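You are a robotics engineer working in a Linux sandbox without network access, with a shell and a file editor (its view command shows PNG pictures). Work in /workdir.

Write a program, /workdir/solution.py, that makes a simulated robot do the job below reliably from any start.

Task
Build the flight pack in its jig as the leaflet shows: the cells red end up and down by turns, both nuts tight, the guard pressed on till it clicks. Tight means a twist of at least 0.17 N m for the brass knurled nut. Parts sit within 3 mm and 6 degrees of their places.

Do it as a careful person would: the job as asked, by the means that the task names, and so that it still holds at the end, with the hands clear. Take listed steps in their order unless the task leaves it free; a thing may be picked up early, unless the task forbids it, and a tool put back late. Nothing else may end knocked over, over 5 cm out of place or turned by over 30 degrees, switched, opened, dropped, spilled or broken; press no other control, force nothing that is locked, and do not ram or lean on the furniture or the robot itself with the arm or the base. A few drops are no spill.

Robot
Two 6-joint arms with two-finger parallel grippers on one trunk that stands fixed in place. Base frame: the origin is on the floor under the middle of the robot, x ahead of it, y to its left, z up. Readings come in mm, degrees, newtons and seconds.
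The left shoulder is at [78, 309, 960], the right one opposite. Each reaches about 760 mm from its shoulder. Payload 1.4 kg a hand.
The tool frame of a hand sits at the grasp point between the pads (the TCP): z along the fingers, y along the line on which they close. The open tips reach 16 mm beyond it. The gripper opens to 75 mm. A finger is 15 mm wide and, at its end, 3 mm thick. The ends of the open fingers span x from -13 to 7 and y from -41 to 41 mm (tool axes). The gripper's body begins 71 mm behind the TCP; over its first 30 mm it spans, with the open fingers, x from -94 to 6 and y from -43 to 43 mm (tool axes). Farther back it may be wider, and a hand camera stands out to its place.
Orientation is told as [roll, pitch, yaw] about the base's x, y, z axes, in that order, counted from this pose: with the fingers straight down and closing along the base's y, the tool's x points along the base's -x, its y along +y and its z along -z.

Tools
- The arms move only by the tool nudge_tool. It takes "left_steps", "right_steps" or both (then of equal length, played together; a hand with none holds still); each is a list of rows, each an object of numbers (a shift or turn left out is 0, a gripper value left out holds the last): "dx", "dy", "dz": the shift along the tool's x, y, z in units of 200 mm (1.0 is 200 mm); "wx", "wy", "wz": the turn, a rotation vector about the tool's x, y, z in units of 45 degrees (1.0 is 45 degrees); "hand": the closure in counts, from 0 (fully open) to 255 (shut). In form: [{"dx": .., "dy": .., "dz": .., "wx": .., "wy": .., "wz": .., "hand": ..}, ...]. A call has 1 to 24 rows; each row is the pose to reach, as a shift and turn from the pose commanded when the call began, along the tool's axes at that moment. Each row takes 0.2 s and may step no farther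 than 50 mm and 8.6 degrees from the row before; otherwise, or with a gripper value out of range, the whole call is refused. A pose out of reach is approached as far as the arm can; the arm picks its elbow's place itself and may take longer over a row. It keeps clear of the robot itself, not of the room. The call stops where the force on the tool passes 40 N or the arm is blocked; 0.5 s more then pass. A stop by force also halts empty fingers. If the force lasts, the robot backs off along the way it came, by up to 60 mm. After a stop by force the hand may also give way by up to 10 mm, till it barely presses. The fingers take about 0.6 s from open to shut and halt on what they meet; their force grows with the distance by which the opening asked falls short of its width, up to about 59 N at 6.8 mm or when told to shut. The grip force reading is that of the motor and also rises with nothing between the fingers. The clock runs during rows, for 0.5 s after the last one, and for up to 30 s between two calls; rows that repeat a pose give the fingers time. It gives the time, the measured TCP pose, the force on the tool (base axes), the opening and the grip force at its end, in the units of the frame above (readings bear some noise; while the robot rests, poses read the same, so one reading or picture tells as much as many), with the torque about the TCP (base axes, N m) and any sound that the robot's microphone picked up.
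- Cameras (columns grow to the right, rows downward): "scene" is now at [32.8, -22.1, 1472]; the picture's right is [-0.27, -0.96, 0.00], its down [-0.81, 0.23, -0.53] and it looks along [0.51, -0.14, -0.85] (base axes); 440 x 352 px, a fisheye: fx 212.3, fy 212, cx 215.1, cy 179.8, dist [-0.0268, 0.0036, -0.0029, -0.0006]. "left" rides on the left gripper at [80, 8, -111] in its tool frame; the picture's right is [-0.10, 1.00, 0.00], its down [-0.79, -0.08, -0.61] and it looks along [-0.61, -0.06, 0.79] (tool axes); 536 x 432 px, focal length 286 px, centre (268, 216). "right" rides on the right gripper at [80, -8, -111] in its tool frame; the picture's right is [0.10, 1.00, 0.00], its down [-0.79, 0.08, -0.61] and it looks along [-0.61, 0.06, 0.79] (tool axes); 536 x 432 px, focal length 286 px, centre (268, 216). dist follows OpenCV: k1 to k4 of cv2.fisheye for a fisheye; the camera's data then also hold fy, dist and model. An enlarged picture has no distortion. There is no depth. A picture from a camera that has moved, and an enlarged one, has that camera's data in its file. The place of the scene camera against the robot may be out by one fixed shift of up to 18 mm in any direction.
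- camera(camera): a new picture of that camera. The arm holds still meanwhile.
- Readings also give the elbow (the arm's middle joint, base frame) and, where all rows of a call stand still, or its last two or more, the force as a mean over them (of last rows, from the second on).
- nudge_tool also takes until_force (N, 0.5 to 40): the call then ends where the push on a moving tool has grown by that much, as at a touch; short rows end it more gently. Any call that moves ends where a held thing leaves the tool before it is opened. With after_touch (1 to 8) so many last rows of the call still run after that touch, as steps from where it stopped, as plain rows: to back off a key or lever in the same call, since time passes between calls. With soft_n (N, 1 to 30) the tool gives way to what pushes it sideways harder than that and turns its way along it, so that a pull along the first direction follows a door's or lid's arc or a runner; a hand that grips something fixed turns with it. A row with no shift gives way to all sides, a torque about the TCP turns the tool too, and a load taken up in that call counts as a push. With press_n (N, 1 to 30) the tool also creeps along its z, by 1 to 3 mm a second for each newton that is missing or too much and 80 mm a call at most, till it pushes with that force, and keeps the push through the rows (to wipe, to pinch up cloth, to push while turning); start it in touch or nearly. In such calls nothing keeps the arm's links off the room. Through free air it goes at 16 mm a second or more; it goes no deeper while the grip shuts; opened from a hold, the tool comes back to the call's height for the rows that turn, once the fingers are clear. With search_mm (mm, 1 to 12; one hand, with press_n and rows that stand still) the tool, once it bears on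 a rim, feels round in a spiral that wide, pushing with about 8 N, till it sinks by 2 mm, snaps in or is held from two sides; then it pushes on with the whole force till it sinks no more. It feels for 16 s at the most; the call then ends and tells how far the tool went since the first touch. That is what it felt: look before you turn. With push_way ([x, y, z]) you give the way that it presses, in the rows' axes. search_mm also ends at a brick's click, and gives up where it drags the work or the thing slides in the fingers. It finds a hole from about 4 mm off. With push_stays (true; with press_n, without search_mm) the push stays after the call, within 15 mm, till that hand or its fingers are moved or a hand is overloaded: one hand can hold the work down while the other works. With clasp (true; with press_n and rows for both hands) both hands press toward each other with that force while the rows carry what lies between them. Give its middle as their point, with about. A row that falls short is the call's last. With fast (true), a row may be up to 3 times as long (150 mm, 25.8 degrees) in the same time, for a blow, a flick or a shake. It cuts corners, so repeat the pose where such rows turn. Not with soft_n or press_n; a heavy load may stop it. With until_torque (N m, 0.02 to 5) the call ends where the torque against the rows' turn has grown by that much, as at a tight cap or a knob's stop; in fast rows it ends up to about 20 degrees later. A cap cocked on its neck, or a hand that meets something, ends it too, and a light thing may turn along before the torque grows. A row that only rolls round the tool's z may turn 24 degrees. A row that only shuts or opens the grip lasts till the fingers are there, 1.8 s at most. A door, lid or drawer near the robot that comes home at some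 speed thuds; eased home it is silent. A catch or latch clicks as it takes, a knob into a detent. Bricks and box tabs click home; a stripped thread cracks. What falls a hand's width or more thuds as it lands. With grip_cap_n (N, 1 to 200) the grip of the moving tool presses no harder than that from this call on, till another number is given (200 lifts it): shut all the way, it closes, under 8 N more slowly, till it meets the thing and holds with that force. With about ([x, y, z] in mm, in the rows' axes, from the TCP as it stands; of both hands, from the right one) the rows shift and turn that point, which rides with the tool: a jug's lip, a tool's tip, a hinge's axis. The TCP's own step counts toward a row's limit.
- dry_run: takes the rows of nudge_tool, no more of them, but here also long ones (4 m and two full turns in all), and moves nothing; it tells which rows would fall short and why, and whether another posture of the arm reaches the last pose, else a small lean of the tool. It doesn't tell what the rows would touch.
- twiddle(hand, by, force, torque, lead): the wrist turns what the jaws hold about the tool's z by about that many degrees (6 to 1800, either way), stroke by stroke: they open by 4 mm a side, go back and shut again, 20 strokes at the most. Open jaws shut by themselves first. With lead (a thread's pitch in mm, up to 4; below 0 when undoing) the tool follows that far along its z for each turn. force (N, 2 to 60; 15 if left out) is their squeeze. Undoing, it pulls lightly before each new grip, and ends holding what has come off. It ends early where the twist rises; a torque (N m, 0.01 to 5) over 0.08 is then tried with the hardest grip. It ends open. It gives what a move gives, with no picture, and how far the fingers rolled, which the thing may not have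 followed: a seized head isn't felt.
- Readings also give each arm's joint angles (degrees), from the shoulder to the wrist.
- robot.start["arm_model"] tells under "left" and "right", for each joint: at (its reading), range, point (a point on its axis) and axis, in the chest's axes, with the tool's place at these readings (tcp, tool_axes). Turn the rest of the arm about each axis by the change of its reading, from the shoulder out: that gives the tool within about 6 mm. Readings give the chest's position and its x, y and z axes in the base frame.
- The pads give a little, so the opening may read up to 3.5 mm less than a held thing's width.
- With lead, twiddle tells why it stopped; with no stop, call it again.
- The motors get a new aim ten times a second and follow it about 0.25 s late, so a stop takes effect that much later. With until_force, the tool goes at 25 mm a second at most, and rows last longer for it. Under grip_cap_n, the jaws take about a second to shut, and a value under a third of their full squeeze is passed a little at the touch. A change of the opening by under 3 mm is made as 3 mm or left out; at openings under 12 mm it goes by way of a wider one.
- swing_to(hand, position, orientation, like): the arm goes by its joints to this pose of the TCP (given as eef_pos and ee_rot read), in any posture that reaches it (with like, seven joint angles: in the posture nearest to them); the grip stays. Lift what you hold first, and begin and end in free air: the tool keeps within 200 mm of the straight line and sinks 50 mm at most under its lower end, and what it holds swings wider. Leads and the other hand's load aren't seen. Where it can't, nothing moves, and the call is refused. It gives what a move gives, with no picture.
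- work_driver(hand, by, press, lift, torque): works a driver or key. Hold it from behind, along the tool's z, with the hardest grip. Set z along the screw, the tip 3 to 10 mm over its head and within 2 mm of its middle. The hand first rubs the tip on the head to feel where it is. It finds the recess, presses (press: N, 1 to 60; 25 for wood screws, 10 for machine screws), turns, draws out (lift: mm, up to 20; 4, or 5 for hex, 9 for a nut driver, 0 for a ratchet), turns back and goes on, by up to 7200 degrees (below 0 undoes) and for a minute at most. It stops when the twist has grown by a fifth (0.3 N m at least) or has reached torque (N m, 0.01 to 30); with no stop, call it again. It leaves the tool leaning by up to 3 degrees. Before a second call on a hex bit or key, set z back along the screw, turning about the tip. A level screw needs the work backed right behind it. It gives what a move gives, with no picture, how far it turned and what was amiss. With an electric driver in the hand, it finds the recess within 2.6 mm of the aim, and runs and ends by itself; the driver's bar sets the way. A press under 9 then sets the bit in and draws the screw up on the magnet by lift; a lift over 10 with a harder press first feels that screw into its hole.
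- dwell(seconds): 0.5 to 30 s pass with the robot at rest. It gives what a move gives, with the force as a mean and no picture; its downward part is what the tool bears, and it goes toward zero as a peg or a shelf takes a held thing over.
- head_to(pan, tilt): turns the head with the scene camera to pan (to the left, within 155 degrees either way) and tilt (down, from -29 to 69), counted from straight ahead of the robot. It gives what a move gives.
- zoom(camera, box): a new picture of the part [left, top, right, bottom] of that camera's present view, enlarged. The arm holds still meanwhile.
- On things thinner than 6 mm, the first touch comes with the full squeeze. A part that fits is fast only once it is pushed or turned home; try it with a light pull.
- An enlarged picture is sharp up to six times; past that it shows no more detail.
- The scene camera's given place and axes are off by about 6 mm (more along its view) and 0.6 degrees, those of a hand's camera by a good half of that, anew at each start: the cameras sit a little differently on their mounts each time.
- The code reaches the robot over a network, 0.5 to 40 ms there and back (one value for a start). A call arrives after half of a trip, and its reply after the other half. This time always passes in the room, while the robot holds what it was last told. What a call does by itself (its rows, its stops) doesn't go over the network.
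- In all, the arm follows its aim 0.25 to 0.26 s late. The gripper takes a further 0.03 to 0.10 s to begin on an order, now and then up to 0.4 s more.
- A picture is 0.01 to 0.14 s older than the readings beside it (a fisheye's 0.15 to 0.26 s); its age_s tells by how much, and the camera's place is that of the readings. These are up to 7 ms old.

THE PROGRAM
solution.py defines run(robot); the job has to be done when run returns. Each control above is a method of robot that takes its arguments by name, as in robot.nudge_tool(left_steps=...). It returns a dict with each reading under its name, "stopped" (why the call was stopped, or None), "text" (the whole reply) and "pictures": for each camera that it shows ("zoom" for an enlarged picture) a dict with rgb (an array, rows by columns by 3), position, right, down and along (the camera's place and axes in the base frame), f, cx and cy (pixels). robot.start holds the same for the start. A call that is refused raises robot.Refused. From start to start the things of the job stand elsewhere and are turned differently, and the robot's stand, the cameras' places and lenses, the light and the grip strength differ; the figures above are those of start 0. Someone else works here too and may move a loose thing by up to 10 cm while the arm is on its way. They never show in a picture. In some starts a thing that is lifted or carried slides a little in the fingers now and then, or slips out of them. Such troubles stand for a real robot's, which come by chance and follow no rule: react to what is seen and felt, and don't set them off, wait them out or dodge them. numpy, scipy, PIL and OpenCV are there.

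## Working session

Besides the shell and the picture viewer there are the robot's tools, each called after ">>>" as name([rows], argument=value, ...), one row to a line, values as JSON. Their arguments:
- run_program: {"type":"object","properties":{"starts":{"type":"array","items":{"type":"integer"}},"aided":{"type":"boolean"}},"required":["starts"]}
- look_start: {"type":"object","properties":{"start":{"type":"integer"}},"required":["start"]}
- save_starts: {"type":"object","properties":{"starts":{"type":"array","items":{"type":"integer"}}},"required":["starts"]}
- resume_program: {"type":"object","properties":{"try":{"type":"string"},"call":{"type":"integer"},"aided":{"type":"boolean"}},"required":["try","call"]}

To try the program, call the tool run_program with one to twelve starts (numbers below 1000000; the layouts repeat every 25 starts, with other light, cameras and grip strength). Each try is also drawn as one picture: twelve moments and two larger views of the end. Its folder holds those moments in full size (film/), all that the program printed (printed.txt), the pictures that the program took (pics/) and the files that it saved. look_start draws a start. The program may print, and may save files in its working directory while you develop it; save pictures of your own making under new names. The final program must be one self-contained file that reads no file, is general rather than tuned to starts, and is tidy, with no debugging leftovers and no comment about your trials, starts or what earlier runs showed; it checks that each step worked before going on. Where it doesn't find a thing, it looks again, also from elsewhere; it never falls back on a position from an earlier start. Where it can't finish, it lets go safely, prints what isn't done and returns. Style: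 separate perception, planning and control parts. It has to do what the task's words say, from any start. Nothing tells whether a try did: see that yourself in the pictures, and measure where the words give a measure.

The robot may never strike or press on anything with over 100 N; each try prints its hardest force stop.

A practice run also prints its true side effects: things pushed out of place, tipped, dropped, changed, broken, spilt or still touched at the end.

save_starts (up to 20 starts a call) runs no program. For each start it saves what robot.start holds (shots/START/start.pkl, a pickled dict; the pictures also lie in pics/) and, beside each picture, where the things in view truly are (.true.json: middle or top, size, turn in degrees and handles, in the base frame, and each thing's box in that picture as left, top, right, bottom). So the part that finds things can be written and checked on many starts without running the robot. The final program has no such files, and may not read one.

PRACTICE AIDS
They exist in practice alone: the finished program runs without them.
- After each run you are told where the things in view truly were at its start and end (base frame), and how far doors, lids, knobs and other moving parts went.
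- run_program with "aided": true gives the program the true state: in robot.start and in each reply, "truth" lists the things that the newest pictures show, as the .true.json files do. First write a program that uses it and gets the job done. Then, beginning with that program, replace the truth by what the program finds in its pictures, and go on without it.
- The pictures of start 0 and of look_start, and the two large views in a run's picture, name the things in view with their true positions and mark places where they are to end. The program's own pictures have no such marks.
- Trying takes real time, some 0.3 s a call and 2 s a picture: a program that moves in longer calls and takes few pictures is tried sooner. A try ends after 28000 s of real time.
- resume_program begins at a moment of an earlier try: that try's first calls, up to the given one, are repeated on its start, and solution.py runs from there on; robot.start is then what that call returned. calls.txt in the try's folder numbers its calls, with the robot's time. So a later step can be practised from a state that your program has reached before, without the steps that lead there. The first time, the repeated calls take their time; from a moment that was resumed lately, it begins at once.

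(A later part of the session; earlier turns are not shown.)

```bash
cd /workdir; cat src/i_plan.py
```

```text
TIP = np.array([0.0, 0.0, 10.0])
TIP_CORNERS = np.array([[6.2, 0, 16], [-5.8, 0, 16], [-26.5, 0, -12.8]])
FULL_OPENING = 75.0
LEAST_ROOM = 5 * DEG
LEAST_GAP = 1.2


class Surroundings:
    """Tells how far the gripper and what it holds stay from the things on the table and from the room."""

    FAR = 40.0
    FINGERS = FINGER_HULLS[1]
    FINGER_CORNERS = np.vstack([hull.corners for hull in FINGERS])
    PALM_CORNERS = np.vstack([hull.corners for hull in PALM_HULLS])

    def __init__(self, scene, without=(), extra=()):
        bodies = [body for body in [*scene.bodies, scene.leaflet, *extra] if body not in without]
        self.points = np.vstack([apply(body.world, body.shape.skin) for body in bodies]).astype(np.float32)
        self.walls = np.array([-inverse(wall)[0] for wall in scene.walls])

    def near(self, frame, low, high):
        local = (self.points - frame[:3, 3].astype(np.float32)) @ frame[:3, :3].astype(np.float32)
        return local[((local > low - self.FAR) & (local < high + self.FAR)).all(1)]

    def from_walls(self, points):
        return (points @ self.walls[:, :3].T + self.walls[:, 3]).min()

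    def from_hulls(self, hulls, points):
        return min((points @ hull.planes[:, :3].T + hull.planes[:, 3]).max(1).min(initial=self.FAR) for hull in hulls)

    def gripper(self, tool, opening):
        """The bulky parts behind the fingers are given a wider berth."""
        local = self.near(tool, np.array([-100, -66, -200]), np.array([100, 66, 16]))
        folded = np.c_[local[:, 0], np.abs(local[:, 1]) - opening / 2, local[:, 2]]
        fingers = self.FINGER_CORNERS + (0, opening / 2, 0)
        bulk = apply(tool, np.vstack([self.PALM_CORNERS, fingers[16:], fingers[16:] * (1, -1, 1)]))
        tips = apply(tool, np.vstack([fingers[:8], fingers[:8] * (1, -1, 1)]))
        bulk_gap = min(self.from_hulls(PALM_HULLS, local), bulk[:, 2].min() - TABLE_Z, self.from_walls(bulk))
        return min(self.from_hulls(self.FINGERS, folded), self.from_walls(tips), bulk_gap - 4)

    def part(self, shape, place):
        local = self.near(place, shape.low, shape.high)
        gap = self.FAR
        for p in shape.solids:
            out = np.abs(local - (p.x, p.y, (p.z0 + p.z1) / 2)) - (p.hx, p.hy, (p.z1 - p.z0) / 2)
            if p.round:
                out = np.c_[np.hypot(local[:, 0] - p.x, local[:, 1] - p.y) - p.r, out[:, 2]]
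            gap = (np.linalg.norm(np.maximum(out, 0), axis=1) + np.minimum(out.max(1), 0)).min(initial=gap)
        return min(gap, self.from_walls(apply(place, shape.corners)))

    def travel(self, tool, opening, held):
        """Clearance in free flight, where the table counts as well."""
        gap = min(self.gripper(tool, opening), lowest_tip(tool) - TABLE_Z)
        if held is not None:
            place = tool @ held.local
            gap = min(gap, self.part(held.shape, place), apply(place, held.shape.corners)[:, 2].min() - TABLE_Z)
        return gap


def lowest_tip(tools):
    return tools[..., 2, 3] + (tools[..., 2, :3] @ TIP_CORNERS.T).min(-1)


class Grasps:
    """The ways to hold a kind of part: tool poses in its frame, its width between the fingers, and a cost."""

    def __init__(self, spots, turns, leans=range(-50, 51, 5)):
        """Spots give where the fingertips go and what that costs; turns give the closing way and the width."""
        rows = []
        for (*point, cost), (turn, width), lean in itertools.product(spots, turns.items(), leans):
            axes = rot(UP * turn * DEG) @ rot((0, lean * DEG, 0)) @ FINGERS_DOWN
            rows.append((pose(point - axes @ TIP, axes), width, cost))
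        self.holds, self.widths, self.costs = map(np.array, zip(*rows))


def bar_spots(heights):
    return [(x, 0, z, (x / 45) ** 2 + cost) for x in range(-60, 61, 15) for z, cost in heights.items()]


ANY_LEAN = range(-180, 180, 5)
FLAT_BAR_GRASPS = Grasps(bar_spots({7.8: 0, 9.6: 0.3, 11.5: 1.5}), {0: 27, 180: 27})
GRASPS = dict(
    shell=Grasps(bar_spots({18.5: 0, 21: 0.3}), {0: 27, 180: 27}), spacer=FLAT_BAR_GRASPS, cover=FLAT_BAR_GRASPS,
    board=Grasps([(CONNECTOR_X, 0, 9.8, 0), (CONNECTOR_X, 0, 11.8, 0.3)], {0: 13.2, 90: 21, 180: 13.2, 270: 21}),
    cell=Grasps([(0, 0, 53, 0), (0, 0, 12, 0)], {0: 18}, ANY_LEAN),
    nut=Grasps([(0, 0, 9.5, 0), (0, 0, 11, 0.2)], {0: 22.6}, ANY_LEAN),
    guard=Grasps([(0, 0, 9, 0), (0, 0, 11, 0.2)], {0: 13.2, 90: 20.8, 180: 13.2, 270: 20.8}, ANY_LEAN))


def spins(name):
    count = SYMMETRY[name] or 36
    return np.array([flat_pose(0, 0, 0, 2 * np.pi * k / count) for k in range(count)])


class Stop:
    """A place where a part is taken or left, and how far the hand must rise over it."""

    def __init__(self, name, place, rise, around, taking):
        self.name, self.place, self.rise, self.around, self.taking = name, place, rise, around, taking
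        self.gaps = {}

    def tools(self, picks=slice(None)):
        return (self.place @ spins(self.name))[None] @ GRASPS[self.name].holds[picks, None]

    def reach_costs(self, arm):
        return reach_costs(arm, self.tools(), self.rise)

    def clearance(self, grasp, spin):
        """The gripper's clearance on the way down, and the opening that gives the most of it."""
        if (grasp, spin) not in self.gaps:
            tool, width = self.tools([grasp])[0, spin], GRASPS[self.name].widths[grasp]
            options = []
            for play in (9.0, 6.0, 3.5):
                gap = play
                for height in np.linspace(0, self.rise, 4):
                    gap = min(gap, self.around.gripper(shifted(tool, UP * height), width + 2 * play))
                    if gap < LEAST_GAP:
                        break
                options.append((gap, width + 2 * play))
                if gap >= 0.7 * play:
                    break
            self.gaps[grasp, spin] = max(options)
        return self.gaps[grasp, spin]

    def best_spin(self, grasp, costs):
        """The cheapest of the part's like-looking turns for a grasp: cost, tool pose and opening."""
        best = (np.inf, None, None)
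        for spin in np.argsort(costs):
            if costs[spin] >= best[0]:
                break
            gap, opening = self.clearance(grasp, spin)
            cost = costs[spin] + 2.5 * max(0, 1 - gap / 6) ** 2
            if gap >= LEAST_GAP and cost < best[0]:
                best = (cost, self.tools([grasp])[0, spin], opening)
        return best


def reach_costs(arm, tools, rise):
    """Infinite where the arm cannot hold the tool so; low for an upright hand and joints far from their ends."""
    tools = tools.copy()
    lean = np.arccos(np.clip(-tools[..., 2, 2], -1, 1))
    sound = (lean < 66 * DEG) & (np.abs(tools[..., 2, 1]) < 0.2) & (lowest_tip(tools) > TABLE_Z + 0.9)
    tools[..., :3, 3] -= arm.errors.base_shift
    room = arm.kin.solve(tools)[1]
    tools[..., 2, 3] += rise
    room = np.minimum(room, arm.kin.solve(tools)[1])
    cost = 3 * np.maximum(0, 1 - room / (20 * DEG)) ** 2 + (lean / (42 * DEG)) ** 4 + 0.5 * (lean / (42 * DEG)) ** 2
    return np.where(sound & (room > LEAST_ROOM), cost, np.inf)


class Transfer:
    """One arm takes a part with one grasp and leaves it elsewhere."""

    def __init__(self, arm, grasp, cost, source, taking, target, leaving):
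        self.arm, self.cost, self.source, self.target = arm, cost, source, target
        self.width = GRASPS[source.name].widths[grasp]
        _, self.take_tool, self.take_opening = taking
        _, self.leave_tool, self.leave_opening = leaving


def plan_transfer(arms, source, target, limit=np.inf):
    """The cheapest way to move a part between two stops with one grasp, or None."""
    best, options = None, []
    for arm in arms:
        take, leave = source.reach_costs(arm), target.reach_costs(arm)
        own = GRASPS[source.name].costs + (0.25 if arm.parked else 0)
        bound = own + take.min(1) + 1.5 * leave.min(1)
        options += [(bound[k], own[k], k, arm, take[k], leave[k]) for k in np.flatnonzero(np.isfinite(bound))]
    for bound, own, grasp, arm, take, leave in sorted(options, key=lambda option: option[0]):
        if bound >= limit:
            break
        taking = source.best_spin(grasp, take)
        if np.isfinite(taking[0]):
            leaving = target.best_spin(grasp, leave)
            cost = own + taking[0] + 1.5 * leaving[0]
            if cost < limit:
                best, limit = Transfer(arm, grasp, cost, source, taking, target, leaving), cost
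    return best


class Stroke:
    """The turn that an arm gives a nut on its post with one grip, clockwise from above."""

    OPENING = 36.0
    STEP = 5 * DEG
    HOLDS = Grasps([(0, 0, 12, 0)], {0: 23}, range(-55, 56, 5)).holds

    def __init__(self, arm, hold, start, span):
        self.arm, self.hold, self.start, self.span = arm, hold, start, span

    def tool(self, place, turned):
        return flat_pose(*place, self.start - turned) @ self.hold


def plan_stroke(arms, places, around):
    """The longest stroke, with the hand not leaning more than need be, for a nut between two places."""
    best, best_worth = None, -np.inf
    yaws = np.arange(0, 2 * np.pi - 0.01, Stroke.STEP)
    turns = np.array([flat_pose(*places[0], yaw) for yaw in yaws])
    for hold in Stroke.HOLDS:
        tools = turns @ hold
        clear = np.array([around.gripper(tool, Stroke.OPENING) > 2.5 for tool in tools])
        for arm in arms:
            usable = np.tile(clear & (reach_costs(arm, tools, places[1][2] - places[0][2]) < 5), 2)
            run = 0
            for k, fits in enumerate(usable):
                run = min(run + 1, 37) if fits else 0
                worth = (run - 1) * Stroke.STEP - 1.5 * np.arccos(-hold[2, 2]) - 0.2 * arm.parked
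                if run > 5 and worth > best_worth:
                    best, best_worth = Stroke(arm, hold, k * Stroke.STEP, (run - 1) * Stroke.STEP), worth
    return best


def raised_posture(kin, q, level, tuck, held):
    """The posture with the elbow bent further and the shoulder tipped back till hand and part are above a level."""
    for lift in np.arange(0, 50, 2) * DEG:
        out = q + np.array([0, -lift - tuck / 2, tuck, lift - tuck / 2, 0, 0])
        out = np.clip(out, kin.limits[:, 0] + LEAST_ROOM, kin.limits[:, 1] - LEAST_ROOM)
        tool = kin.forward(out)
        lowest = lowest_tip(tool)
        if held is not None:
            lowest = min(lowest, apply(tool @ held.local, held.shape.corners)[:, 2].min())
        if lowest >= TABLE_Z + level:
            break
    return out


def leg_clearance(arm, around, a, b, wanted):
    """How much the clearance along a straight leg in joint space falls short of what is wanted at each end."""
    count = int(np.abs((b - a) * (500, 500, 450, 300, 260, 130)).sum() / 14) + 2
    shortfall = 0.0
    start, end = arm.error_at(a), arm.error_at(b)
    for share in np.linspace(0, 1, count):
        tool = displaced(arm.kin.forward(a + (b - a) * share), start + (end - start) * share)
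        need = min(wanted[0] + 4 * count * share, wanted[1] + 4 * count * (1 - share), TRAVEL_GAP)
        shortfall = max(shortfall, need - around.travel(tool, arm.opening, arm.held))
        if shortfall > 12:
            break
    return shortfall


TRAVEL_GAP = 20.0


def plan_route(arm, around, goal):
    """Postures that take the arm to a goal posture clear of everything, as low and direct as may be."""
    ends = [arm.q, goal]
    gaps = [min(around.travel(arm.true_tool(q), arm.opening, arm.held) - 3, TRAVEL_GAP) for q in ends]
    if leg_clearance(arm, around, *ends, gaps) <= 0:
        return [goal]
    routes = []
    for level, tucks in itertools.product((45, 75, 105, 130, 160, 200), ((0, 0), (20, 0), (0, 20), (30, 30))):
        vias = [raised_posture(arm.kin, q, level, tuck * DEG, arm.held) for q, tuck in zip(ends, tucks)]
        shortfall = leg_clearance(arm, around, *vias, (TRAVEL_GAP, TRAVEL_GAP))
        if shortfall <= 12:
            shortfall = max(shortfall, *(leg_clearance(arm, around, q, via, (gap, TRAVEL_GAP))
                                         for q, via, gap in zip(ends, vias, gaps)))
        if shortfall <= 0:
            return [*vias, goal]
        routes.append((shortfall, [*vias, goal]))
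    shortfall, route = min(routes, key=lambda item: item[0])
    if shortfall > 12:
        raise Trouble('no clear way for the arm')
    return route
```

```bash
cd /workdir; cat src/k_arm.py
```

```text
# ======================================================================================
# Control
# ======================================================================================

def closure(opening):
    return int(np.clip(round(255 * (1 - opening / FULL_OPENING)), 0, 255))


class ArmErrors:
    """Learns from the pictures how the tool's true pose differs from the one that the motors tell.

    It is a Gaussian process over postures: a misplaced base, joint offsets that vary smoothly, and a local rest.
    """

    BASE = spread((12, 12, 4), (0.3, 0.3, 0.7)) ** 2
    JOINT_OFFSET = (np.array([0.6, 0.8, 0.8, 1.8, 1.8, 1.8]) * DEG) ** 2
    JOINT_CHANGE = (np.array([0.15, 0.3, 0.3, 0.5, 0.5, 0.5]) * DEG) ** 2
    LOCAL = spread(0.7, 0.25) ** 2
    PIVOT = np.array([500.0, 0.0, TABLE_Z])

    def __init__(self, kin):
        self.kin, self.samples = kin, []
        self.base_shift = np.zeros(3)

    def features(self, q):
        lever = skew(self.kin.forward(q)[:3, 3] - self.PIVOT)
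        return np.block([[np.eye(3), -lever], [np.zeros((3, 3)), np.eye(3)]]), self.kin.jacobian(q)

    def kernel(self, a, b):
        (qa, na, base_a, joints_a), (qb, nb, base_b, joints_b) = a, b
        apart = ((qa[:, None] - qb) ** 2).sum(-1)
        joints = self.JOINT_OFFSET + self.JOINT_CHANGE * np.exp(-apart / (2 * 0.7 ** 2))[..., None]
        local = np.exp(-np.sqrt(apart) / 0.3 - np.abs(na[:, None] - nb) / 6)
        out = (np.einsum('aik,k,bjk->aibj', base_a, self.BASE, base_b, optimize=True)
               + np.einsum('aik,abk,bjk->aibj', joints_a, joints, joints_b, optimize=True)
               + np.einsum('ab,ij->aibj', local, np.diag(self.LOCAL)))
        return out.reshape(6 * len(qa), -1)

    def add(self, q, error, covariance):
        number = self.samples[-1][1] + 1 if self.samples else 0
        self.samples.append((q, number, *self.features(q), error, covariance))
        if len(self.samples) > 45:
            postures = np.array([sample[0] for sample in self.samples])
            nearest = [np.linalg.norm(postures[k + 1:] - postures[k], axis=1).min() for k in range(len(postures) - 6)]
            del self.samples[int(np.argmin(nearest))]
        *self.inputs, errors, noises = map(np.array, zip(*self.samples))
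        self.precision = np.linalg.inv(self.kernel(self.inputs, self.inputs) + block_diag(*noises))
        self.weights = self.precision @ errors.ravel()
        self.base_shift = (self.BASE * (self.inputs[2].reshape(-1, 6).T @ self.weights))[:3]

    def predict(self, q):
        """The expected error at a posture, and its covariance."""
        number = self.samples[-1][1] + 0.3 if self.samples else 0
        here = [np.array([item]) for item in (q, number, *self.features(q))]
        own = self.kernel(here, here)
        if not self.samples:
            return np.zeros(6), own
        link = self.kernel(here, self.inputs)
        return link @ self.weights, own - link @ self.precision @ link.T


class Arm:
    """One arm with its gripper and camera. It moves by joint angles and allows for the joints' friction."""

    FRICTION = np.array([0.38, 1.4, 0.55, 0.52, 0.55, 0.6]) * DEG
    SCATTER = np.array([0.08, 0.25, 0.15, 0.1, 0.1, 0.2]) * DEG
    SHOULDER = np.eye(6)[1]
    ROW_SPAN = np.array([3.6, 3.6, 4.5, 6.0, 6.0, 7.0]) * DEG

    def __init__(self, robot, side):
        self.robot, self.side = robot, side
        self.kin = Kinematics(robot.start, side)
        self.errors = ArmErrors(self.kin)
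        self.tool = Frame(np.eye(4))
        self.jaws = {sign: Frame(np.eye(4), self.tool) for sign in (-1, 1)}
        self.fingers = [Body('finger', hull, np.eye(4), self.jaws[sign])
                        for sign in (-1, 1) for hull in FINGER_HULLS[sign]]
        self.bodies = self.fingers + [Body('palm', hull, np.eye(4), self.tool) for hull in PALM_HULLS]
        self.held, self.parked = None, False
        self.lags = np.array([-self.FRICTION, self.FRICTION])
        self.take_readings(robot.start)
        self.command = self.read
        self.camera = Frame(inverse(self.read) @ camera_pose(robot.start['pictures'][side]), self.tool)
        sign = 1 if side == 'left' else -1
        self.park_posture = self.kin.exact(pose((200, 480 * sign, 980), rot(UP * sign * 45 * DEG) @ FINGERS_DOWN))

    def reading(self, name):
        return self.reply[f'{self.side}_{name}']

    def take_readings(self, reply):
        self.reply = reply
        axes = Rotation.from_euler('xyz', self.reading('ee_rot'), degrees=True).as_matrix() @ FINGERS_DOWN
        angles = np.array(self.reading('joint angles'))[MOVING_JOINTS] * DEG
        self.q = self.kin.fused(angles, pose(self.reading('eef_pos'), axes))
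        self.read = self.kin.forward(self.q)
        self.opening = self.reading('width')
        self.tool.local = displaced(self.read, self.error_at(self.q))
        for sign, jaw in self.jaws.items():
            jaw.local = pose((0, sign * self.opening / 2, 0))

    def error_at(self, q):
        return self.errors.predict(q)[0]

    def true_tool(self, q):
        return displaced(self.kin.forward(q), self.error_at(q))

    def posture_for(self, tool):
        """The joint readings at which the tool truly has that pose."""
        q = self.q if np.abs(self.kin.solve(tool)[0] - self.q).max() < 0.2 else self.kin.solve(tool)[0]
        for _ in range(3):
            q = self.kin.exact(displaced(tool, -self.error_at(q)))
        return q

    def send(self, postures, opening=None, **options):
        """Commands these joint angles, one row each."""
        aims = [self.kin.forward(q) for q in postures]
        poses = []
        for before, after in zip([self.command] + aims, aims):
            twist = twist_between(before, after)
            count = int(max(np.linalg.norm(twist[:3]) / 48, np.linalg.norm(twist[3:]) / (8.2 * DEG))) + 1
            poses += [blend(before, after, (k + 1) / count) for k in range(count)]
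        for first in range(0, len(poses), 24):
            rows = []
            for aim in poses[first:first + 24]:
                values = twist_between(self.command, aim) / np.repeat([200, 45 * DEG], 3)
                rows.append(dict(zip(('dx', 'dy', 'dz', 'wx', 'wy', 'wz'), map(float, values))))
                if opening is not None:
                    rows[-1]['hand'] = closure(opening)
            self.take_readings(self.robot.nudge_tool(**{f'{self.side}_steps': rows}, **options))
            self.command = aim
            if self.reply['stopped']:
                break
        self.parked = False
        return self.reply

    def lead(self, way):
        """How far commands must lie from the readings for joints that move down (-1), rest (0) or move up (1)."""
        return self.lags.mean(0) + way * (self.lags[1] - self.lags[0]) / 2

    def finish(self, commands, goal, way, opening=None, free=True, **options):
        """Sends commands that end at a goal and then rest there; in free air it learns what each joint trails.

        The robot ignores very small steps, so the last rows waver within the friction of the shoulder.
        """
        before, aim, rest = self.q, goal + self.lead(way), goal + self.lead(0)
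        waver = self.SHOULDER * 0.5 * DEG
        ramp = [aim - way * waver * 2, aim - way * waver] if way[1] else [aim + waver, aim - waver]
        self.send([*commands, *ramp, aim, *[aim] * int(2 * abs(way[1])), rest + waver, rest], opening, **options)
        if free and not self.reply['stopped']:
            gain = np.where(np.abs(self.q - before) < 0.07 * DEG, 0.8, 0.5)
            change = np.clip((goal - self.q) * gain, -0.3 * self.FRICTION, 0.3 * self.FRICTION)
            self.lags += change * [way < 0, way > 0]
            self.lags = np.clip(self.lags, np.outer([-1.9, 0.3], self.FRICTION), np.outer([-0.3, 1.9], self.FRICTION))

    def follow(self, postures, opening=None, rest=True, **options):
        """Goes along the postures, leading each joint by what it trails in its direction of travel."""
        commands, way = [], np.zeros(6)
        path = np.array([self.q, *postures])
        for k, q in enumerate(postures):
            ahead = path[min(k + 2, len(postures))] - path[k]
            way = np.where(np.abs(ahead) > 0.1 * DEG, np.sign(ahead), way)
            commands.append(q + self.lead(way))
        if rest:
            self.finish(commands, postures[-1], way, opening, **options)
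        else:
            self.send(commands + commands[-1:], opening)

    def relax(self):
        self.send([self.q + self.lead(0) + self.SHOULDER * waver * DEG for waver in (0.5, 0)])

    def trim(self, change, **options):
        """Turns some joints by a little and leaves the others at rest."""
        self.finish([], self.q + change, np.sign(change), **options)

    def best_trim(self, miss, slopes):
        """The change of few joints that is likely to leave the least of a miss; each one that moves adds scatter."""
        options = []
        for moving in map(np.array, box_points(*[(False, True)] * 6)[1:]):
            j = slopes[:, moving]
            step = -np.linalg.solve(j.T @ j + np.eye(moving.sum()) / (3 * DEG) ** 2, j.T @ miss)
            change = np.zeros(6)
            change[moving] = step
            left = ((miss + j @ step) ** 2).sum() + ((j * self.SCATTER[moving]) ** 2).sum()
            options.append((left + (step ** 2).sum() / (3 * DEG) ** 2, change))
        return min(options, key=lambda option: option[0])[1]

    def slopes(self, measure):
        """A measure of the tool's true pose, and how it changes with each joint."""
        tool = self.tool.world
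        value = measure(tool)
        moves = self.kin.jacobian(self.q).T * 1e-4
        return value, np.array([(measure(displaced(tool, move)) - value) / 1e-4 for move in moves]).T

    def travel(self, route, opening=None):
        """Goes through the postures of a route with a soft start and end."""
        corners = np.array([self.q, *route])
        marks = np.r_[0, np.cumsum(np.abs(np.diff(corners, axis=0) / self.ROW_SPAN).max(1) + 1e-6)]
        count = int(marks[-1]) + 4
        speed = np.minimum(1, np.minimum(np.arange(1, count + 1), np.arange(count, 0, -1)) / 4)
        along = np.cumsum(speed) / speed.sum() * marks[-1]
        return self.follow(list(np.array([np.interp(along, marks, column) for column in corners.T]).T), opening)

    def line(self, tool, step=6.0):
        """Postures along the straight way to a true tool pose."""
        goal = self.kin.forward(self.posture_for(tool))
        twist = twist_between(self.read, goal)
        count = int(max(np.linalg.norm(twist[:3]) / step, np.linalg.norm(twist[3:]) / (step * 0.5 * DEG))) + 1
        return [self.kin.exact(blend(self.read, goal, (k + 1) / count)) for k in range(count)]

    def grip(self, opening, force=200):
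        rows = [{'hand': closure(opening)}]
        self.take_readings(self.robot.nudge_tool(**{f'{self.side}_steps': rows}, grip_cap_n=force))

    def wide_view(self):
        self.lens = self.robot.camera(camera=self.side)['pictures'][self.side]
        return View(self.lens, self.camera)

    def close_view(self, wide, points):
        """An enlarged picture of these points, or None where it would add little to the wide one."""
        box = zoom_box(wide.project(points), wide.size, wide.size[0] / 4)
        if box[2] - box[0] < 0.7 * wide.size[0]:
            view = View(self.robot.zoom(camera=self.side, box=box)['pictures']['zoom'], self.camera)
            return view

    def tool_spread(self):
        """How well the tool's pose is known, along its own axes."""
        axes = block_diag(*[self.read[:3, :3]] * 2)
        return np.sqrt(np.diag(axes.T @ self.errors.predict(self.q)[1] @ axes))

    def learn(self, covariance):
        """Takes the tool frame's present pose as measured."""
        axes = block_diag(*[self.tool.local[:3, :3]] * 2)
        noise = axes @ covariance @ axes.T + np.diag(spread(0.15, 0.06) ** 2)
        self.errors.add(self.q, displacement(self.read, self.tool.local), noise)
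```

```bash
cd /workdir; cat src/l_hands.py src/m_job.py
```

```text
IN_HAND = spread((2.5, 1.0, 2.5), (1.5, 4, 1.5))


class Seat(Frame):
    """Where a part belongs on its base, how far above that it first meets the base, and the play that it has there."""

    def __init__(self, part, base, place, entry, play):
        super().__init__(inverse(base.world) @ place, base)
        self.part, self.entry, self.play = part, entry, play
        self.foot = UP * (0 if place[2, 2] > 0 else part.shape.high[2])
        self.half = part.shape.high[:2]
        turning = self.half[0] / play if SYMMETRY[part.name] else 0
        self.weights = np.array([1 / play, 1 / play, 0, 1 / (2.5 * DEG), max(self.half[0] / 3, 1 / (2.5 * DEG)), turning])

    def miss(self, place):
        """Shift and turn of the part from its seat, along the base's axes."""
        goal, axes = self.world, self.parent.world[:3, :3]
        return np.r_[(apply(place, self.foot) - apply(goal, self.foot)) @ axes,
                     rotvec(place[:3, :3] @ goal[:3, :3].T) @ axes]

    @property
    def height(self):
        return self.miss(self.part.world)[2]

    @property
    def focus(self):
        corners = self.part.shape.corners * (1, 1, 0) + self.foot
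        return np.vstack([apply(self.world, corners * (1.2, 1.5, 1)) + UP * (self.entry + z) for z in (-10, 25)])

    def tool_at(self, height):
        return shifted(self.world, UP * height) @ inverse(self.part.local)

    def landing(self, arm):
        """The weighted miss with which the part would come down if the shoulder alone turned, and its slopes."""
        miss, slopes = arm.slopes(lambda tool: self.miss(tool @ self.part.local))
        miss[2] -= self.entry
        arc = slopes[:, 1] / slopes[2, 1]
        return self.weights * (miss - arc * miss[2]), self.weights[:, None] * (slopes - np.outer(arc, slopes[2]))


class Hands:
    """Looks and moves that the assembly steps are made of."""

    def __init__(self, robot, scene):
        self.robot, self.scene = robot, scene
        self.arms = [Arm(robot, side) for side in ('left', 'right')]

    def park(self, arm):
        if not arm.parked:
            self.fly(arm, arm.park_posture)
            arm.parked = True

    def fly(self, arm, posture, opening=None):
        for other in self.arms:
            if other is not arm:
                self.park(other)
        around = Surroundings(self.scene, without=[arm.held])
        arm.travel(plan_route(arm, around, posture), opening)

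    def calibrate(self, arm):
        """Finds the hand camera's place from the fingers, and the hand's place from the things on the table."""
        jig = self.scene.named('jig')[0].centre
        way = unit((jig - arm.kin.base) * (1, 1, 0))
        axes = rot(UP * np.arctan2(way[1], way[0])) @ rot((0, -10 * DEG, 0)) @ FINGERS_DOWN
        spot = arm.kin.base * (1, 1, 0) + way * 390 + UP * (TABLE_Z + 190)
        self.fly(arm, arm.kin.exact(pose(spot, axes)), FULL_OPENING)
        wide = arm.wide_view()
        tips = apply(arm.tool.world, box_points((-20, 8), (-50, 50), (-15, 18)))
        views = [view for view in (wide, arm.close_view(wide, tips)) if view]
        ends = [body for body in arm.fingers if body.shape.high[2] > -20]
        Fit(views, ends, arm.bodies, {arm.camera: spread((2.5, 2.5, 5), 0.3)}).refine(16, 10, 5, 3, 2)
        things = self.scene.bodies
        fit = Fit([wide], things, things + arm.bodies, {arm.tool: arm.tool_spread()})
        fit.coarse(60).refine(16, 10, 6, 3, 2)
        arm.learn(fit.covariance(arm.tool))

    def observe(self, arm, focus, loose, head=False):
        """Fits the hand and the loose bodies to new pictures of the focus points; nearby things serve as marks."""
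        middle = focus.mean(0)
        marks = [body for body in self.scene.bodies
                 if body not in loose and np.linalg.norm(body.outline - middle, axis=1).min() < 170]
        targets, bodies = [*loose, *marks], self.scene.bodies + arm.bodies
        doubt = arm.tool_spread() * 1.5
        free = {arm.tool: doubt, **{body: spread((0.6, 0.6, 0.05), (0.05, 0.05, 0.2)) for body in marks}, **loose}
        wide = arm.wide_view()
        views = [wide] + ([self.scene.view(focus)] if head else [])
        fit = Fit(views, targets, bodies, free)
        fit.refine(12, 7, 3)
        close = arm.close_view(wide, focus)
        if close:
            views.append(close)
        fit.refine(5, 3, 2)
        arm.learn(fit.covariance(arm.tool))
        return fit

    def steer(self, arm, tool, tolerance=1.5, tries=4, step=6.0):
        """Brings the tool to a true pose, as near as the readings can tell."""
        if np.linalg.norm(arm.tool.world[:3, 3] - tool[:3, 3]) > 4:
            arm.follow(arm.line(tool, step))
        weights = 1 / spread(tolerance, tolerance * 1.2)
        for _ in range(tries):
            miss, slopes = arm.slopes(lambda at: weights * displacement(tool, at))
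            if np.linalg.norm(miss) < 1:
                break
            arm.trim(arm.best_trim(miss, slopes))

    def align(self, arm, seat, hover=6.5, tolerance=0.55, tries=10):
        """Looks and trims the joints till the part would land in its seat."""
        for count in range(tries):
            self.observe(arm, seat.focus, {seat.part: spread(1, 1)}, head=True)
            miss, slopes = seat.landing(arm)
            height, rise = arm.slopes(lambda tool: seat.miss(tool @ seat.part.local)[2:3] - seat.entry - hover)
            if np.linalg.norm(miss) < tolerance * (1 + count / tries):
                return
            arm.trim(arm.best_trim(np.r_[miss, height / 7], np.vstack([slopes, rise / 7])))

    def swing(self, arm, seat, height):
        """Raises or lowers the part with the shoulder alone, so that friction keeps the other joints as they are."""
        miss, rise = arm.slopes(lambda tool: seat.miss(tool @ seat.part.local)[2:3] - height)
        change = -arm.SHOULDER * miss[0] / rise[0, 1]
        count = int(abs(miss[0]) / 2.5) + 1
        arm.send([arm.q + arm.lead(np.sign(change)) + change * min(1, k / count) for k in range(count + 3)])

    def lower(self, arm, seat, height, stage=14.0):
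        """Takes the part straight down in short stages; tells whether it got there."""
        while seat.height > height + 4:
            start = seat.height
            aim = start - (start - height) / np.ceil((start - height) / stage)
            arm.follow(arm.line(seat.tool_at(aim), 5), rest=False)
            if seat.height > (start + aim) / 2 + 1:
                return False
        return True

    def engage(self, arm, seat):
        """Sets the part into the mouth of its seat."""
        for _ in range(6):
            self.align(arm, seat)
            self.swing(arm, seat, seat.entry - 6)
            self.observe(arm, seat.focus, {seat.part: spread(1, 1)}, head=True)
            if seat.height < seat.entry - 2.5:
                return
            arm.follow(arm.line(seat.tool_at(seat.entry + 8)))
        raise Trouble(f'the {seat.part.name} does not enter its seat')

    def press_home(self, arm, seat):
        """Slides an engaged part down to its seat, rocking it where it catches."""
        for count in range(5):
            if self.lower(arm, seat, 0):
                arm.follow(arm.line(seat.tool_at(-3 - count), 3), rest=False)
                self.observe(arm, seat.focus, {seat.part: spread(1, 1)}, head=True)
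                if seat.height < 1.0:
                    return
            self.rock(arm)
        raise Trouble(f'the {seat.part.name} does not go home')

    def rock(self, arm):
        """Circles with the wrist while the arm keeps pressing."""
        base = arm.kin.exact(arm.command)
        angles = np.arange(1, 13) * np.pi / 3
        circle = np.c_[np.zeros((12, 3)), np.cos(angles), np.sin(angles), np.sin(angles / 2)] * 1.8 * DEG
        arm.send([*(base + circle), base])

    def release(self, arm, base, opening, rise):
        arm.relax()
        arm.grip(opening)
        arm.held.attach(base)
        arm.held = None
        arm.follow(arm.line(shifted(arm.tool.world, UP * rise)))

    def take(self, part, plan):
        """Picks a part up; gives the pose in which the plan leaves it."""
        arm, rise = plan.arm, plan.source.rise
        hold = inverse(part.world) @ plan.take_tool
        self.fly(arm, arm.posture_for(shifted(plan.take_tool, UP * rise)), plan.take_opening)
        self.observe(arm, part.outline, {part: spread((3, 3, 0.05), (0.05, 0.05, 2))})
        for height in (12, 0, 0):
            goal = shifted(part.world @ hold, UP * height)
            if np.linalg.norm(arm.tool.world[:3, 3] - goal[:3, 3]) > 1.8:
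                self.steer(arm, goal)
                self.observe(arm, part.outline, {part: spread((1, 1, 0.05), (0.05, 0.05, 1))})
        arm.grip(0)
        if abs(arm.opening + 0.6 - plan.width) > 2.5:
            arm.grip(plan.take_opening)
            raise Trouble(f'the {part.name} was missed')
        part.attach(arm.tool)
        arm.held = part
        arm.follow(arm.line(shifted(arm.tool.world, UP * rise)))
        self.observe(arm, part.outline, {part: spread(2.5, 3)})
        return plan.leave_tool @ inverse(hold)

    def bring(self, arm, seat, rise):
        """Carries the part to its seat and holds it just over it."""
        self.fly(arm, arm.posture_for(seat.tool_at(rise)))
        self.observe(arm, np.vstack([seat.focus, seat.part.outline]), {seat.part: spread(1.5, 2)}, head=True)
        if rise > seat.entry + 25:
            self.steer(arm, seat.tool_at(rise - 4), 2)
            if not self.lower(arm, seat, seat.entry + 16):
                raise Trouble(f'the {seat.part.name} is caught above its seat')
        arm.follow(arm.line(seat.tool_at(seat.entry + 7), 4))
class Job:
    """The steps of the leaflet."""

    def __init__(self, robot):
        self.robot = robot
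        self.scene = Scene(robot)
        self.hands = Hands(robot, self.scene)
        self.done = []

    def prepare(self):
        for arm in self.hands.arms:
            arm.travel([arm.park_posture])
            arm.parked = True
        self.scene.aim_head()
        self.scene.survey()
        for arm in self.hands.arms:
            self.hands.calibrate(arm)

    def plan(self, parts, goal, rise):
        best = None
        for part in parts:
            source = Stop(part.name, part.world, 30, Surroundings(self.scene), True)
            around = Surroundings(self.scene, [part], [Body(part.name, part.shape, goal)])
            plan = plan_transfer(self.hands.arms, source, Stop(part.name, goal, rise, around, False),
                                 best[1].cost if best else np.inf)
            best = (part, plan) if plan else best
        if best is None:
            raise Trouble(f'no way to move the {parts[0].name}')
        return best

    def fetch(self, parts, base, local, entry, play, rise):
        part, plan = self.plan(parts, base.world @ local, rise)
        seat = Seat(part, base, self.hands.take(part, plan), entry, play)
        self.hands.bring(plan.arm, seat, rise)
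        return seat, plan

    def install(self, parts, base, local, entry, play, rise):
        seat, plan = self.fetch(parts, base, local, entry, play, rise)
        self.hands.engage(plan.arm, seat)
        self.hands.press_home(plan.arm, seat)
        self.hands.release(plan.arm, base, plan.leave_opening, 30)
        seat.part.local = seat.local
        self.done.append(seat.part)

    def loose(self, name):
        return [part for part in self.scene.named(name) if part not in self.done]

    def fit_shell(self):
        self.install(self.loose('shell'), self.scene.named('jig')[0], pose((0, 0, 6)), 9, 0.6, 28)

    def fit_cell(self, pocket):
        rest = (UPRIGHT, OVER)[pocket % 2]
        cells = [cell for cell in self.loose('cell') if (cell.world[2, 2] > 0) == (rest == UPRIGHT)]
        self.install(cells, self.done[0], pose((POCKETS[pocket], 0, 4)) @ resting('cell', rest), 19.9, 0.55, 76)

    def fit_plate(self, name, level):
        self.install(self.loose(name), self.done[0], pose((0, 0, level)), POST_TOP - level, 1.0, POST_TOP - level + 18)
```

```bash
cd /workdir; ls runs runs/026_start1 | head -80; cat runs/026_start1/printed.txt | tail -40; tail -30 runs/026_start1/calls.txt | cut -c1-200; nproc; free -g
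```

```text
runs:
002_start1
003_start0
004_start0
005_start0
006_start0
006_start1
006_start2
006_start3
006_start4
006_start5
006_start6
006_start7
006_start8
006_start9
007_start0
008_start1
009_start1
010_start1
011_start3
012_start3
013_start1
014_start1
015_start1
016_start1
017_start3
018_start1
019_start1
020_start1
021_start1
022_start1
023_start1
024_start1
025_start1
026_start1
027_start1

runs/026_start1:
calls.txt
ck_0770.pkl
ck_0779.pkl
ck_0788.pkl
ck_0797.pkl
ck_0806.pkl
film
film.png
o0649.jpg
o0656.jpg
o0661.jpg
o0668.jpg
o0673.jpg
o0680.jpg
o0685.jpg
o0694.jpg
o0703.jpg
o0712.jpg
o0721.jpg
o0730.jpg
o0739.jpg
o0748.jpg
o0757.jpg
o0766.jpg
o0775.jpg
o0784.jpg
o0793.jpg
o0802.jpg
pics
printed.txt
solution.py
turned h 4.31 T [0.06, 0.0, 0.08] F [-5.0, 1.0, 0.1] 22.3 7.2 ([526.0, 4.0, 838.0], 163.0, 0) 835.6
   back [ 1.85 -1.88  6.93 -0.56 -0.84  0.14]
back h 3.81 T [-0.04, -0.03, -0.01] F [-3.1, 3.4, 0.7] 36.4 0.0 ([525.0, 5.0, 838.0], 164.0, 0) 845.5
turned h 3.85 T [0.02, -0.05, 0.05] F [-5.1, 1.2, 2.3] 20.9 9.4 ([527.0, 4.0, 837.0], 16.0, 1) 853.3
   back [ 1.41 -0.23  5.62 -0.51 -0.55  0.19]
back h 3.39 T [0.01, -0.01, 0.02] F [1.4, -0.6, 0.2] 35.9 0.0 ([526.0, 4.0, 837.0], 16.0, 0) 863.3
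turned h 3.54 T [0.0, 0.03, 0.04] F [-4.7, 1.9, 0.2] 20.7 12.5 ([526.0, 4.0, 837.0], -120.0, 0) 871.0
   back [ 1.59 -0.27 -1.81 -0.03  0.08  0.03]
turned h 3.34 T [0.11, -0.01, 0.07] F [-4.8, 0.4, 0.3] 21.1 13.2 ([525.0, 5.0, 837.0], 104.0, 1) 887.9
   back [-0.4   0.15  2.92 -0.16 -0.3  -0.18]
turned h 2.99 T [0.06, 0.06, 0.05] F [-4.0, 1.7, 0.6] 20.7 12.9 ([525.0, 5.0, 837.0], -30.0, 1) 904.9
   back [ 0.14 -0.48 -1.76 -0.01 -0.01  0.12]
turned h 2.90 T [0.07, 0.01, 0.04] F [-4.3, 1.5, -0.5] 21.1 6.3 ([525.0, 5.0, 836.0], -166.0, 1) 921.8
   back [ 1.39 -2.24  5.09 -0.44 -0.61  0.07]
turned h 2.28 T [0.02, 0.05, 0.03] F [-4.7, 1.3, 1.7] 20.7 12.0 ([525.0, 4.0, 836.0], 59.0, 1) 938.8
   back [ 0.62 -0.16 -5.57  0.31  0.08  0.05]
turned h 1.97 T [0.11, -0.06, 0.08] F [-4.4, -0.1, -0.2] 21.1 10.1 ([525.0, 5.0, 836.0], -76.0, 1) 956.2
   back [ 0.99  0.42  0.48 -0.12  0.15  0.02]
turned h 1.74 T [0.11, 0.0, 0.09] F [-4.7, 1.3, 0.1] 20.9 10.5 ([525.0, 5.0, 835.0], 149.0, 1) 973.9
   back [ 1.83 -1.18  8.76 -0.6  -0.71 -0.01]
turned h 1.31 T [0.03, -0.03, 0.03] F [-5.3, 1.6, 1.2] 20.4 11.6 ([527.0, 4.0, 835.0], 15.0, 0) 990.9
   back [ 1.61 -1.5   0.55 -0.14 -0.28  0.12]
turned h 1.23 T [0.08, 0.01, 0.05] F [-4.3, 1.3, 0.7] 21.1 10.4 ([526.0, 5.0, 835.0], -120.0, 0) 1008.3
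   back [ 0.73 -1.24  4.57 -0.41 -0.4  -0.  ]
turned h 0.74 T [0.08, 0.05, 0.05] F [-3.6, 1.6, 1.1] 20.7 13.4 ([526.0, 4.0, 834.0], 105.0, 0) 1025.4
   back [-1.04 -0.21 -0.12  0.27  0.15 -0.17]
checkpoint 770 
turned h 0.62 T [0.05, -0.01, 0.04] F [-4.6, 0.6, -1.1] 21.1 6.5 ([525.0, 5.0, 834.0], -31.0, 1) 1042.4
   back [ 2.56 -1.98  6.65 -0.62 -0.54 -0.29]
checkpoint 779 
turned h 0.20 T [0.13, -0.01, 0.05] F [-3.6, 1.8, -0.4] 20.7 12.7 ([525.0, 5.0, 834.0], -165.0, 0) 1059.5
   back [ 0.28 -1.08  0.51 -0.19 -0.1   0.3 ]
checkpoint 788 
turned h 0.37 T [0.1, -0.04, 0.11] F [-4.2, 1.2, -0.2] 21.1 13.2 ([525.0, 5.0, 834.0], 60.0, 1) 1076.6
   back [ 0.87 -1.86  5.71 -0.51 -0.43  0.07]
checkpoint 797 
turned h 0.05 T [0.09, 0.01, 0.08] F [-3.8, 1.3, 0.1] 20.7 12.1 ([525.0, 5.0, 833.0], -76.0, 1) 1093.8
   back [ 1.46 -0.56  3.56 -0.21 -0.43  0.07]
checkpoint 806 
checkpoint 806 
777 1045.0 s nudge_tool
778 1050.5 s nudge_tool
779 1052.4 s nudge_tool
780 1054.1 s nudge_tool
781 1059.5 s nudge_tool
782 1059.5 s camera
783 1059.5 s zoom
784 1059.8 s zoom
785 1061.3 s nudge_tool
786 1062.3 s nudge_tool
787 1067.7 s nudge_tool
788 1069.4 s nudge_tool
789 1071.1 s nudge_tool
790 1076.6 s nudge_tool
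791 1076.6 s camera
792 1076.6 s zoom
793 1077.0 s zoom
794 1078.3 s nudge_tool
795 1079.2 s nudge_tool
796 1084.7 s nudge_tool
797 1086.7 s nudge_tool
798 1088.4 s nudge_tool
799 1093.8 s nudge_tool
800 1093.8 s camera
801 1093.8 s zoom
802 1094.2 s zoom
803 1095.6 s nudge_tool
804 1096.5 s nudge_tool
805 1102.3 s nudge_tool
806 1104.0 s nudge_tool
2
               total        used        free      shared  buff/cache   available
Mem:               3           0           3           0           0           3
Swap:              0           0           0
```

```bash
cd /workdir; cat runs/026_start1/solution.py; echo ------; cat runs/025_start1/solution.py; echo -----; cat runs/022_start1/solution.py; head -60 runs/022_start1/printed.txt
```

```text
import sys; sys.path.insert(0,'/workdir')
from harness import *
D=np.repeat([1,E.DEG],3)
def run(robot):
    robot=Robot(robot,643); trace(robot)
    J,seat,plan=load('/workdir/runs/025_start1/ck_0643.pkl',robot); H=J.hands
    arm=plan.arm; nut=seat.part; arm.held=None
    def look(tag):
        H.observe(arm,seat.focus,{nut:E.spread((.1,.1,1),.1)},head=True)
        print(tag,'h %.2f'%seat.height,'T',arm.reading('ft_torque'),'F',arm.reading('contact_force'),arm.opening,arm.reading('grasp_force'),[(t['centre'],t['yaw'],t['tilt']) for t in robot.truth if 'nut' in t['name']][0],robot.t)
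    nut.local=E.shifted(seat.local,E.UP*4.7)
    c=time.process_time()
    st=E.plan_stroke([arm],[seat.world[:3,3],nut.world[:3,3]],E.Surroundings(J.scene,[nut])); print('span',st.span/E.DEG,'lean',np.degrees(np.arccos(-st.hold[2,2])),time.process_time()-c)
    arm.follow(arm.line(E.shifted(arm.tool.world,E.UP*22)))
    H.fly(arm,arm.posture_for(E.shifted(st.tool(nut.world[:3,3],0),E.UP*22)),36)
    look('over'); H.steer(arm,st.tool(nut.world[:3,3],0)); look('at')
    n=int(st.span/(6*E.DEG))+1; share=np.arange(1,n+1)/n
    for k in range(16):
        place=nut.world[:3,3]
        arm.grip(0,10)
        arm.follow([arm.posture_for(st.tool(place,st.span*s)) for s in share],rest=False)
        look('turned')
        if 'ound' in arm.reply['text']: print(arm.reply['text'][-300:])
        arm.relax(); arm.grip(36)
        arm.follow([arm.posture_for(st.tool(place,st.span*(1-s))) for s in share])
        print('   back',tw(st.tool(place,0),arm.tool.world))
        if k<2: look('back')
        if seat.height<0.8: save(robot,(J,seat,st))
    save(robot,(J,seat,st))
------
import sys; sys.path.insert(0,'/workdir')
from harness import *
D=np.repeat([1,E.DEG],3)
def run(robot):
    robot=Robot(robot,587); trace(robot,True)
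    J=load('/workdir/runs/022_start1/ck_0587.pkl',robot); H=J.hands
    shell=J.done[0]; shell.local[2,3]=6
    for b,z in zip(J.done[-3:],(55,69,71)): b.local[2,3]=z
    seat,plan=J.fetch(J.loose('nut'),J.done[0],E.pose((-75,0,81)),12,1.0,30)
    arm=plan.arm; nut=seat.part
    def look(tag):
        H.observe(arm,seat.focus,{nut:E.spread(1,1)},head=True)
        print(tag,seat.miss(nut.world)/D,'F',arm.reading('contact_force'),arm.reading('ft_torque'),[(t['centre'],t['yaw'],t['tilt']) for t in robot.truth if 'nut' in t['name']][0],arm.reply['text'].count('sound') and arm.reply['text'][-200:])
    H.align(arm,seat)
    H.swing(arm,seat,seat.entry-6); look('landed'); save(robot,(J,seat,plan))
    def turn(deg):
        axis=seat.world; t0=seat.tool_at(seat.height); t0=E.shifted(arm.tool.world,-E.UP*3)
        n=int(abs(deg)/4)+1
        arm.follow([arm.posture_for(axis@E.flat_pose(0,0,0,deg*E.DEG*(k+1)/n)@E.inverse(axis)@t0) for k in range(n)],rest=False)
    turn(60); look('ccw60')
    for i in range(3): turn(-27); look('cw')
    arm.relax(); arm.grip(34); nut.attach(shell); look('open'); save(robot,(J,seat,plan))
-----
import sys; sys.path.insert(0,'/workdir')
from harness import *
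def run(robot):
    robot=Robot(robot); trace(robot)
    J=E.Job(robot); J.prepare(); save(robot,J)
    J.fit_shell(); save(robot,J)
    for k in(0,2,4,1,3,5): J.fit_cell(k); save(robot,J)
    J.fit_plate('spacer',54.5); save(robot,J)
    J.fit_plate('board',69); save(robot,J)
    J.fit_plate('cover',70.8); save(robot,J)
checkpoint 19 
take [19-29 t=68] shell right w 26.4 cost 1.9 lean 15/15
bring [29-34 t=78]  [ 1.9 -1.6 12.7 -0.4 -0.3  0.1] F [-1.1, -0.5, -0.4]
align [34-53 t=88] [ 0.45 -0.47  0.   -0.04  0.03 -0.01] h 5.2
swing [53-54 t=91]  [ 0.9 -0.6  5.6 -0.3 -0.  -0. ] F [-2.2, -0.8, 0.8]
engage [34-57 t=91]  [ 0.6 -0.6  6.  -0.3  0.  -0. ] F [-2.2, -0.8, 0.8]
lower [57-58 t=92] True [ 0.8 -0.3  1.4 -0.3 -0.1 -0. ] F [-1.8, -0.2, -0.1]
press_home [57-61 t=94]  [ 0.4  0.2  0.2 -0.1 -0.  -0. ] F [2.9, 1.0, 1.8]
checkpoint 64 
take [64-81 t=122] cell right w 17.0 cost 2.0 lean 30/30
lower [90-93 t=142] True [ 1.  -0.8 34.3 -0.5 -0.2  0.1] F [-0.3, -0.6, 1.4]
bring [81-94 t=143]  [ 0.3  1.  30.9  0.   0.  -0.2] F [1.2, -0.2, -0.1]
align [94-109 t=150] [ 0.18 -0.46  0.   -0.27 -0.24  0.  ] h 6.4
swing [109-110 t=153]  [ 0.3 -1.1 13.7 -1.  -0.8  0.1] F [-2.7, -1.2, 1.0]
engage [94-113 t=153]  [ 0.4  0.1 14.5 -1.1 -0.6  0.1] F [-2.7, -1.2, 1.0]
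lower [113-115 t=156] True [ 0.   0.4  0.8  0.1 -0.  -0. ] F [-0.2, -0.5, 1.1]
press_home [113-119 t=157]  [0.6 0.3 0.7 0.2 0.1 0.1] F [-1.3, -1.5, 3.5]
checkpoint 122 
take [122-140 t=194] cell left w 17.2 cost 2.7 lean 35/35
lower [150-153 t=215] True [ 0.2 -0.7 37.9  0.   0.1  0.1] F [1.3, -0.1, 0.7]
bring [140-154 t=218]  [-0.  -0.7 27.9  0.1  0.   0.1] F [-2.9, 1.4, -0.1]
align [154-189 t=235] [ 0.08 -0.1   0.   -0.05  0.2  -0.  ] h 3.1
swing [189-190 t=238]  [-0.7 -1.1 11.7 -0.6  0.9 -0.4] F [-1.0, 2.1, -0.2]
engage [154-193 t=238]  [-0.2 -0.6 12.8 -0.6  0.7 -0.4] F [-1.0, 2.1, -0.2]
lower [193-195 t=241] False [ 0.7  1.2  5.8  0.1  0.2 -0.3] F [0.3, -0.8, -0.3]
rock [195-196 t=244]
lower [196-196 t=244] True [ 1.4  2.2  1.3  0.6 -0.1 -0.2] F [1.9, -1.0, 1.6]
press_home [193-200 t=245]  [ 0.3  0.3  0.6  0.7 -0.  -0.3] F [-1.5, 1.3, 2.6]
checkpoint 203 
take [203-225 t=289] cell right w 17.0 cost 3.8 lean 40/40
lower [232-235 t=306] True [ 0.8 -0.7 34.9 -0.4 -0.2 -0. ] F [0.2, 0.1, 0.7]
bring [225-236 t=309]  [ 0.4 -0.5 26.2 -0.1 -0.1 -0. ] F [-2.2, -0.6, -0.7]
align [236-263 t=323] [ 0.66 -0.09  0.   -0.46  0.05 -0.  ] h 6.0
swing [263-264 t=326]  [-0.8 -1.6 13.5 -1.6  0.  -0.6] F [-1.4, -0.4, 1.0]
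engage [236-267 t=326]  [-0.1 -0.9 14.2 -1.7  0.2 -0.6] F [-1.4, -0.4, 1.0]
lower [267-269 t=329] True [-0.3  0.5  0.4 -0.   0.3 -0.2] F [-2.7, -0.6, 2.1]
press_home [267-273 t=330]  [ 0.  -0.2  0.8 -0.1  0.3 -0.2] F [-1.8, 0.0, 3.7]
checkpoint 276 
take [276-301 t=377] cell left w 17.2 cost 4.0 lean 40/40
lower [307-310 t=393] True [ 1.3  0.7 37.4  0.4 -0.2 -0. ] F [-3.2, 2.2, -0.3]
bring [301-311 t=395]  [ 0.2 -2.1 25.9  0.   0.  -0.1] F [2.1, -0.9, -0.4]
align [311-326 t=402] [ 0.59  0.16  0.   -0.08  0.32 -0.  ] h 8.9
swing [326-327 t=405]  [-0.1 -2.8 13.1 -0.8  1.1 -0.3] F [-1.1, 1.0, 0.2]
engage [311-330 t=405]  [ 0.3 -1.5 14.2 -0.4  1.  -0.4] F [-1.1, 1.0, 0.2]
lower [330-332 t=408] True [ 1.7 -0.3  1.6  0.  -0.  -0.1] F [-0.3, 0.1, 1.2]
press_home [330-336 t=409]  [ 1.4 -0.4  0.3 -0.1 -0.1 -0. ] F [-0.9, 0.2, 2.6]
checkpoint 339 
take [339-354 t=434] cell left w 17.2 cost 5.4 lean 40/40
lower [359-362 t=450] True [-3.9 -5.7 29.4 -0.9  0.8 -0.1] F [-2.5, 1.8, -0.1]
bring [354-363 t=452]  [-0.8 -2.2 25.  -0.3  0.3  0. ] F [2.9, -1.9, -0.5]
align [363-378 t=459] [ 0.58  0.06  0.   -0.07  0.31 -0.  ] h 9.2
swing [378-379 t=462]  [-0.5 -2.  15.6 -0.5  1.  -1. ] F [-2.1, 1.0, -0.6]
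engage [363-382 t=462]  [-0.6 -1.1 16.3 -0.1  1.  -1. ] F [-2.1, 1.0, -0.6]
lower [382-384 t=465] True [ 2.2 -1.2  1.1 -0.  -0.1 -0.1] F [3.1, -0.9, 2.7]
press_home [382-388 t=466]  [ 0.5  0.1  0.3 -0.1 -0.2  0.3] F [-1.9, 2.2, 2.7]
checkpoint 391 
take [391-405 t=490] cell left w 16.8 cost 7.5 lean 45/45
lower [412-415 t=510] True [-2.  -5.7 29.7 -0.8  0.7 -0.1] F [0.4, -0.7, 1.3]
bring [405-416 t=512]  [-2.3 -2.1 25.5 -0.5  0.4  0.1] F [0.7, 1.1, 0.3]
align [416-431 t=519] [ 0.31  0.32  0.   -0.15  0.07 -0.  ] h 7.6
```

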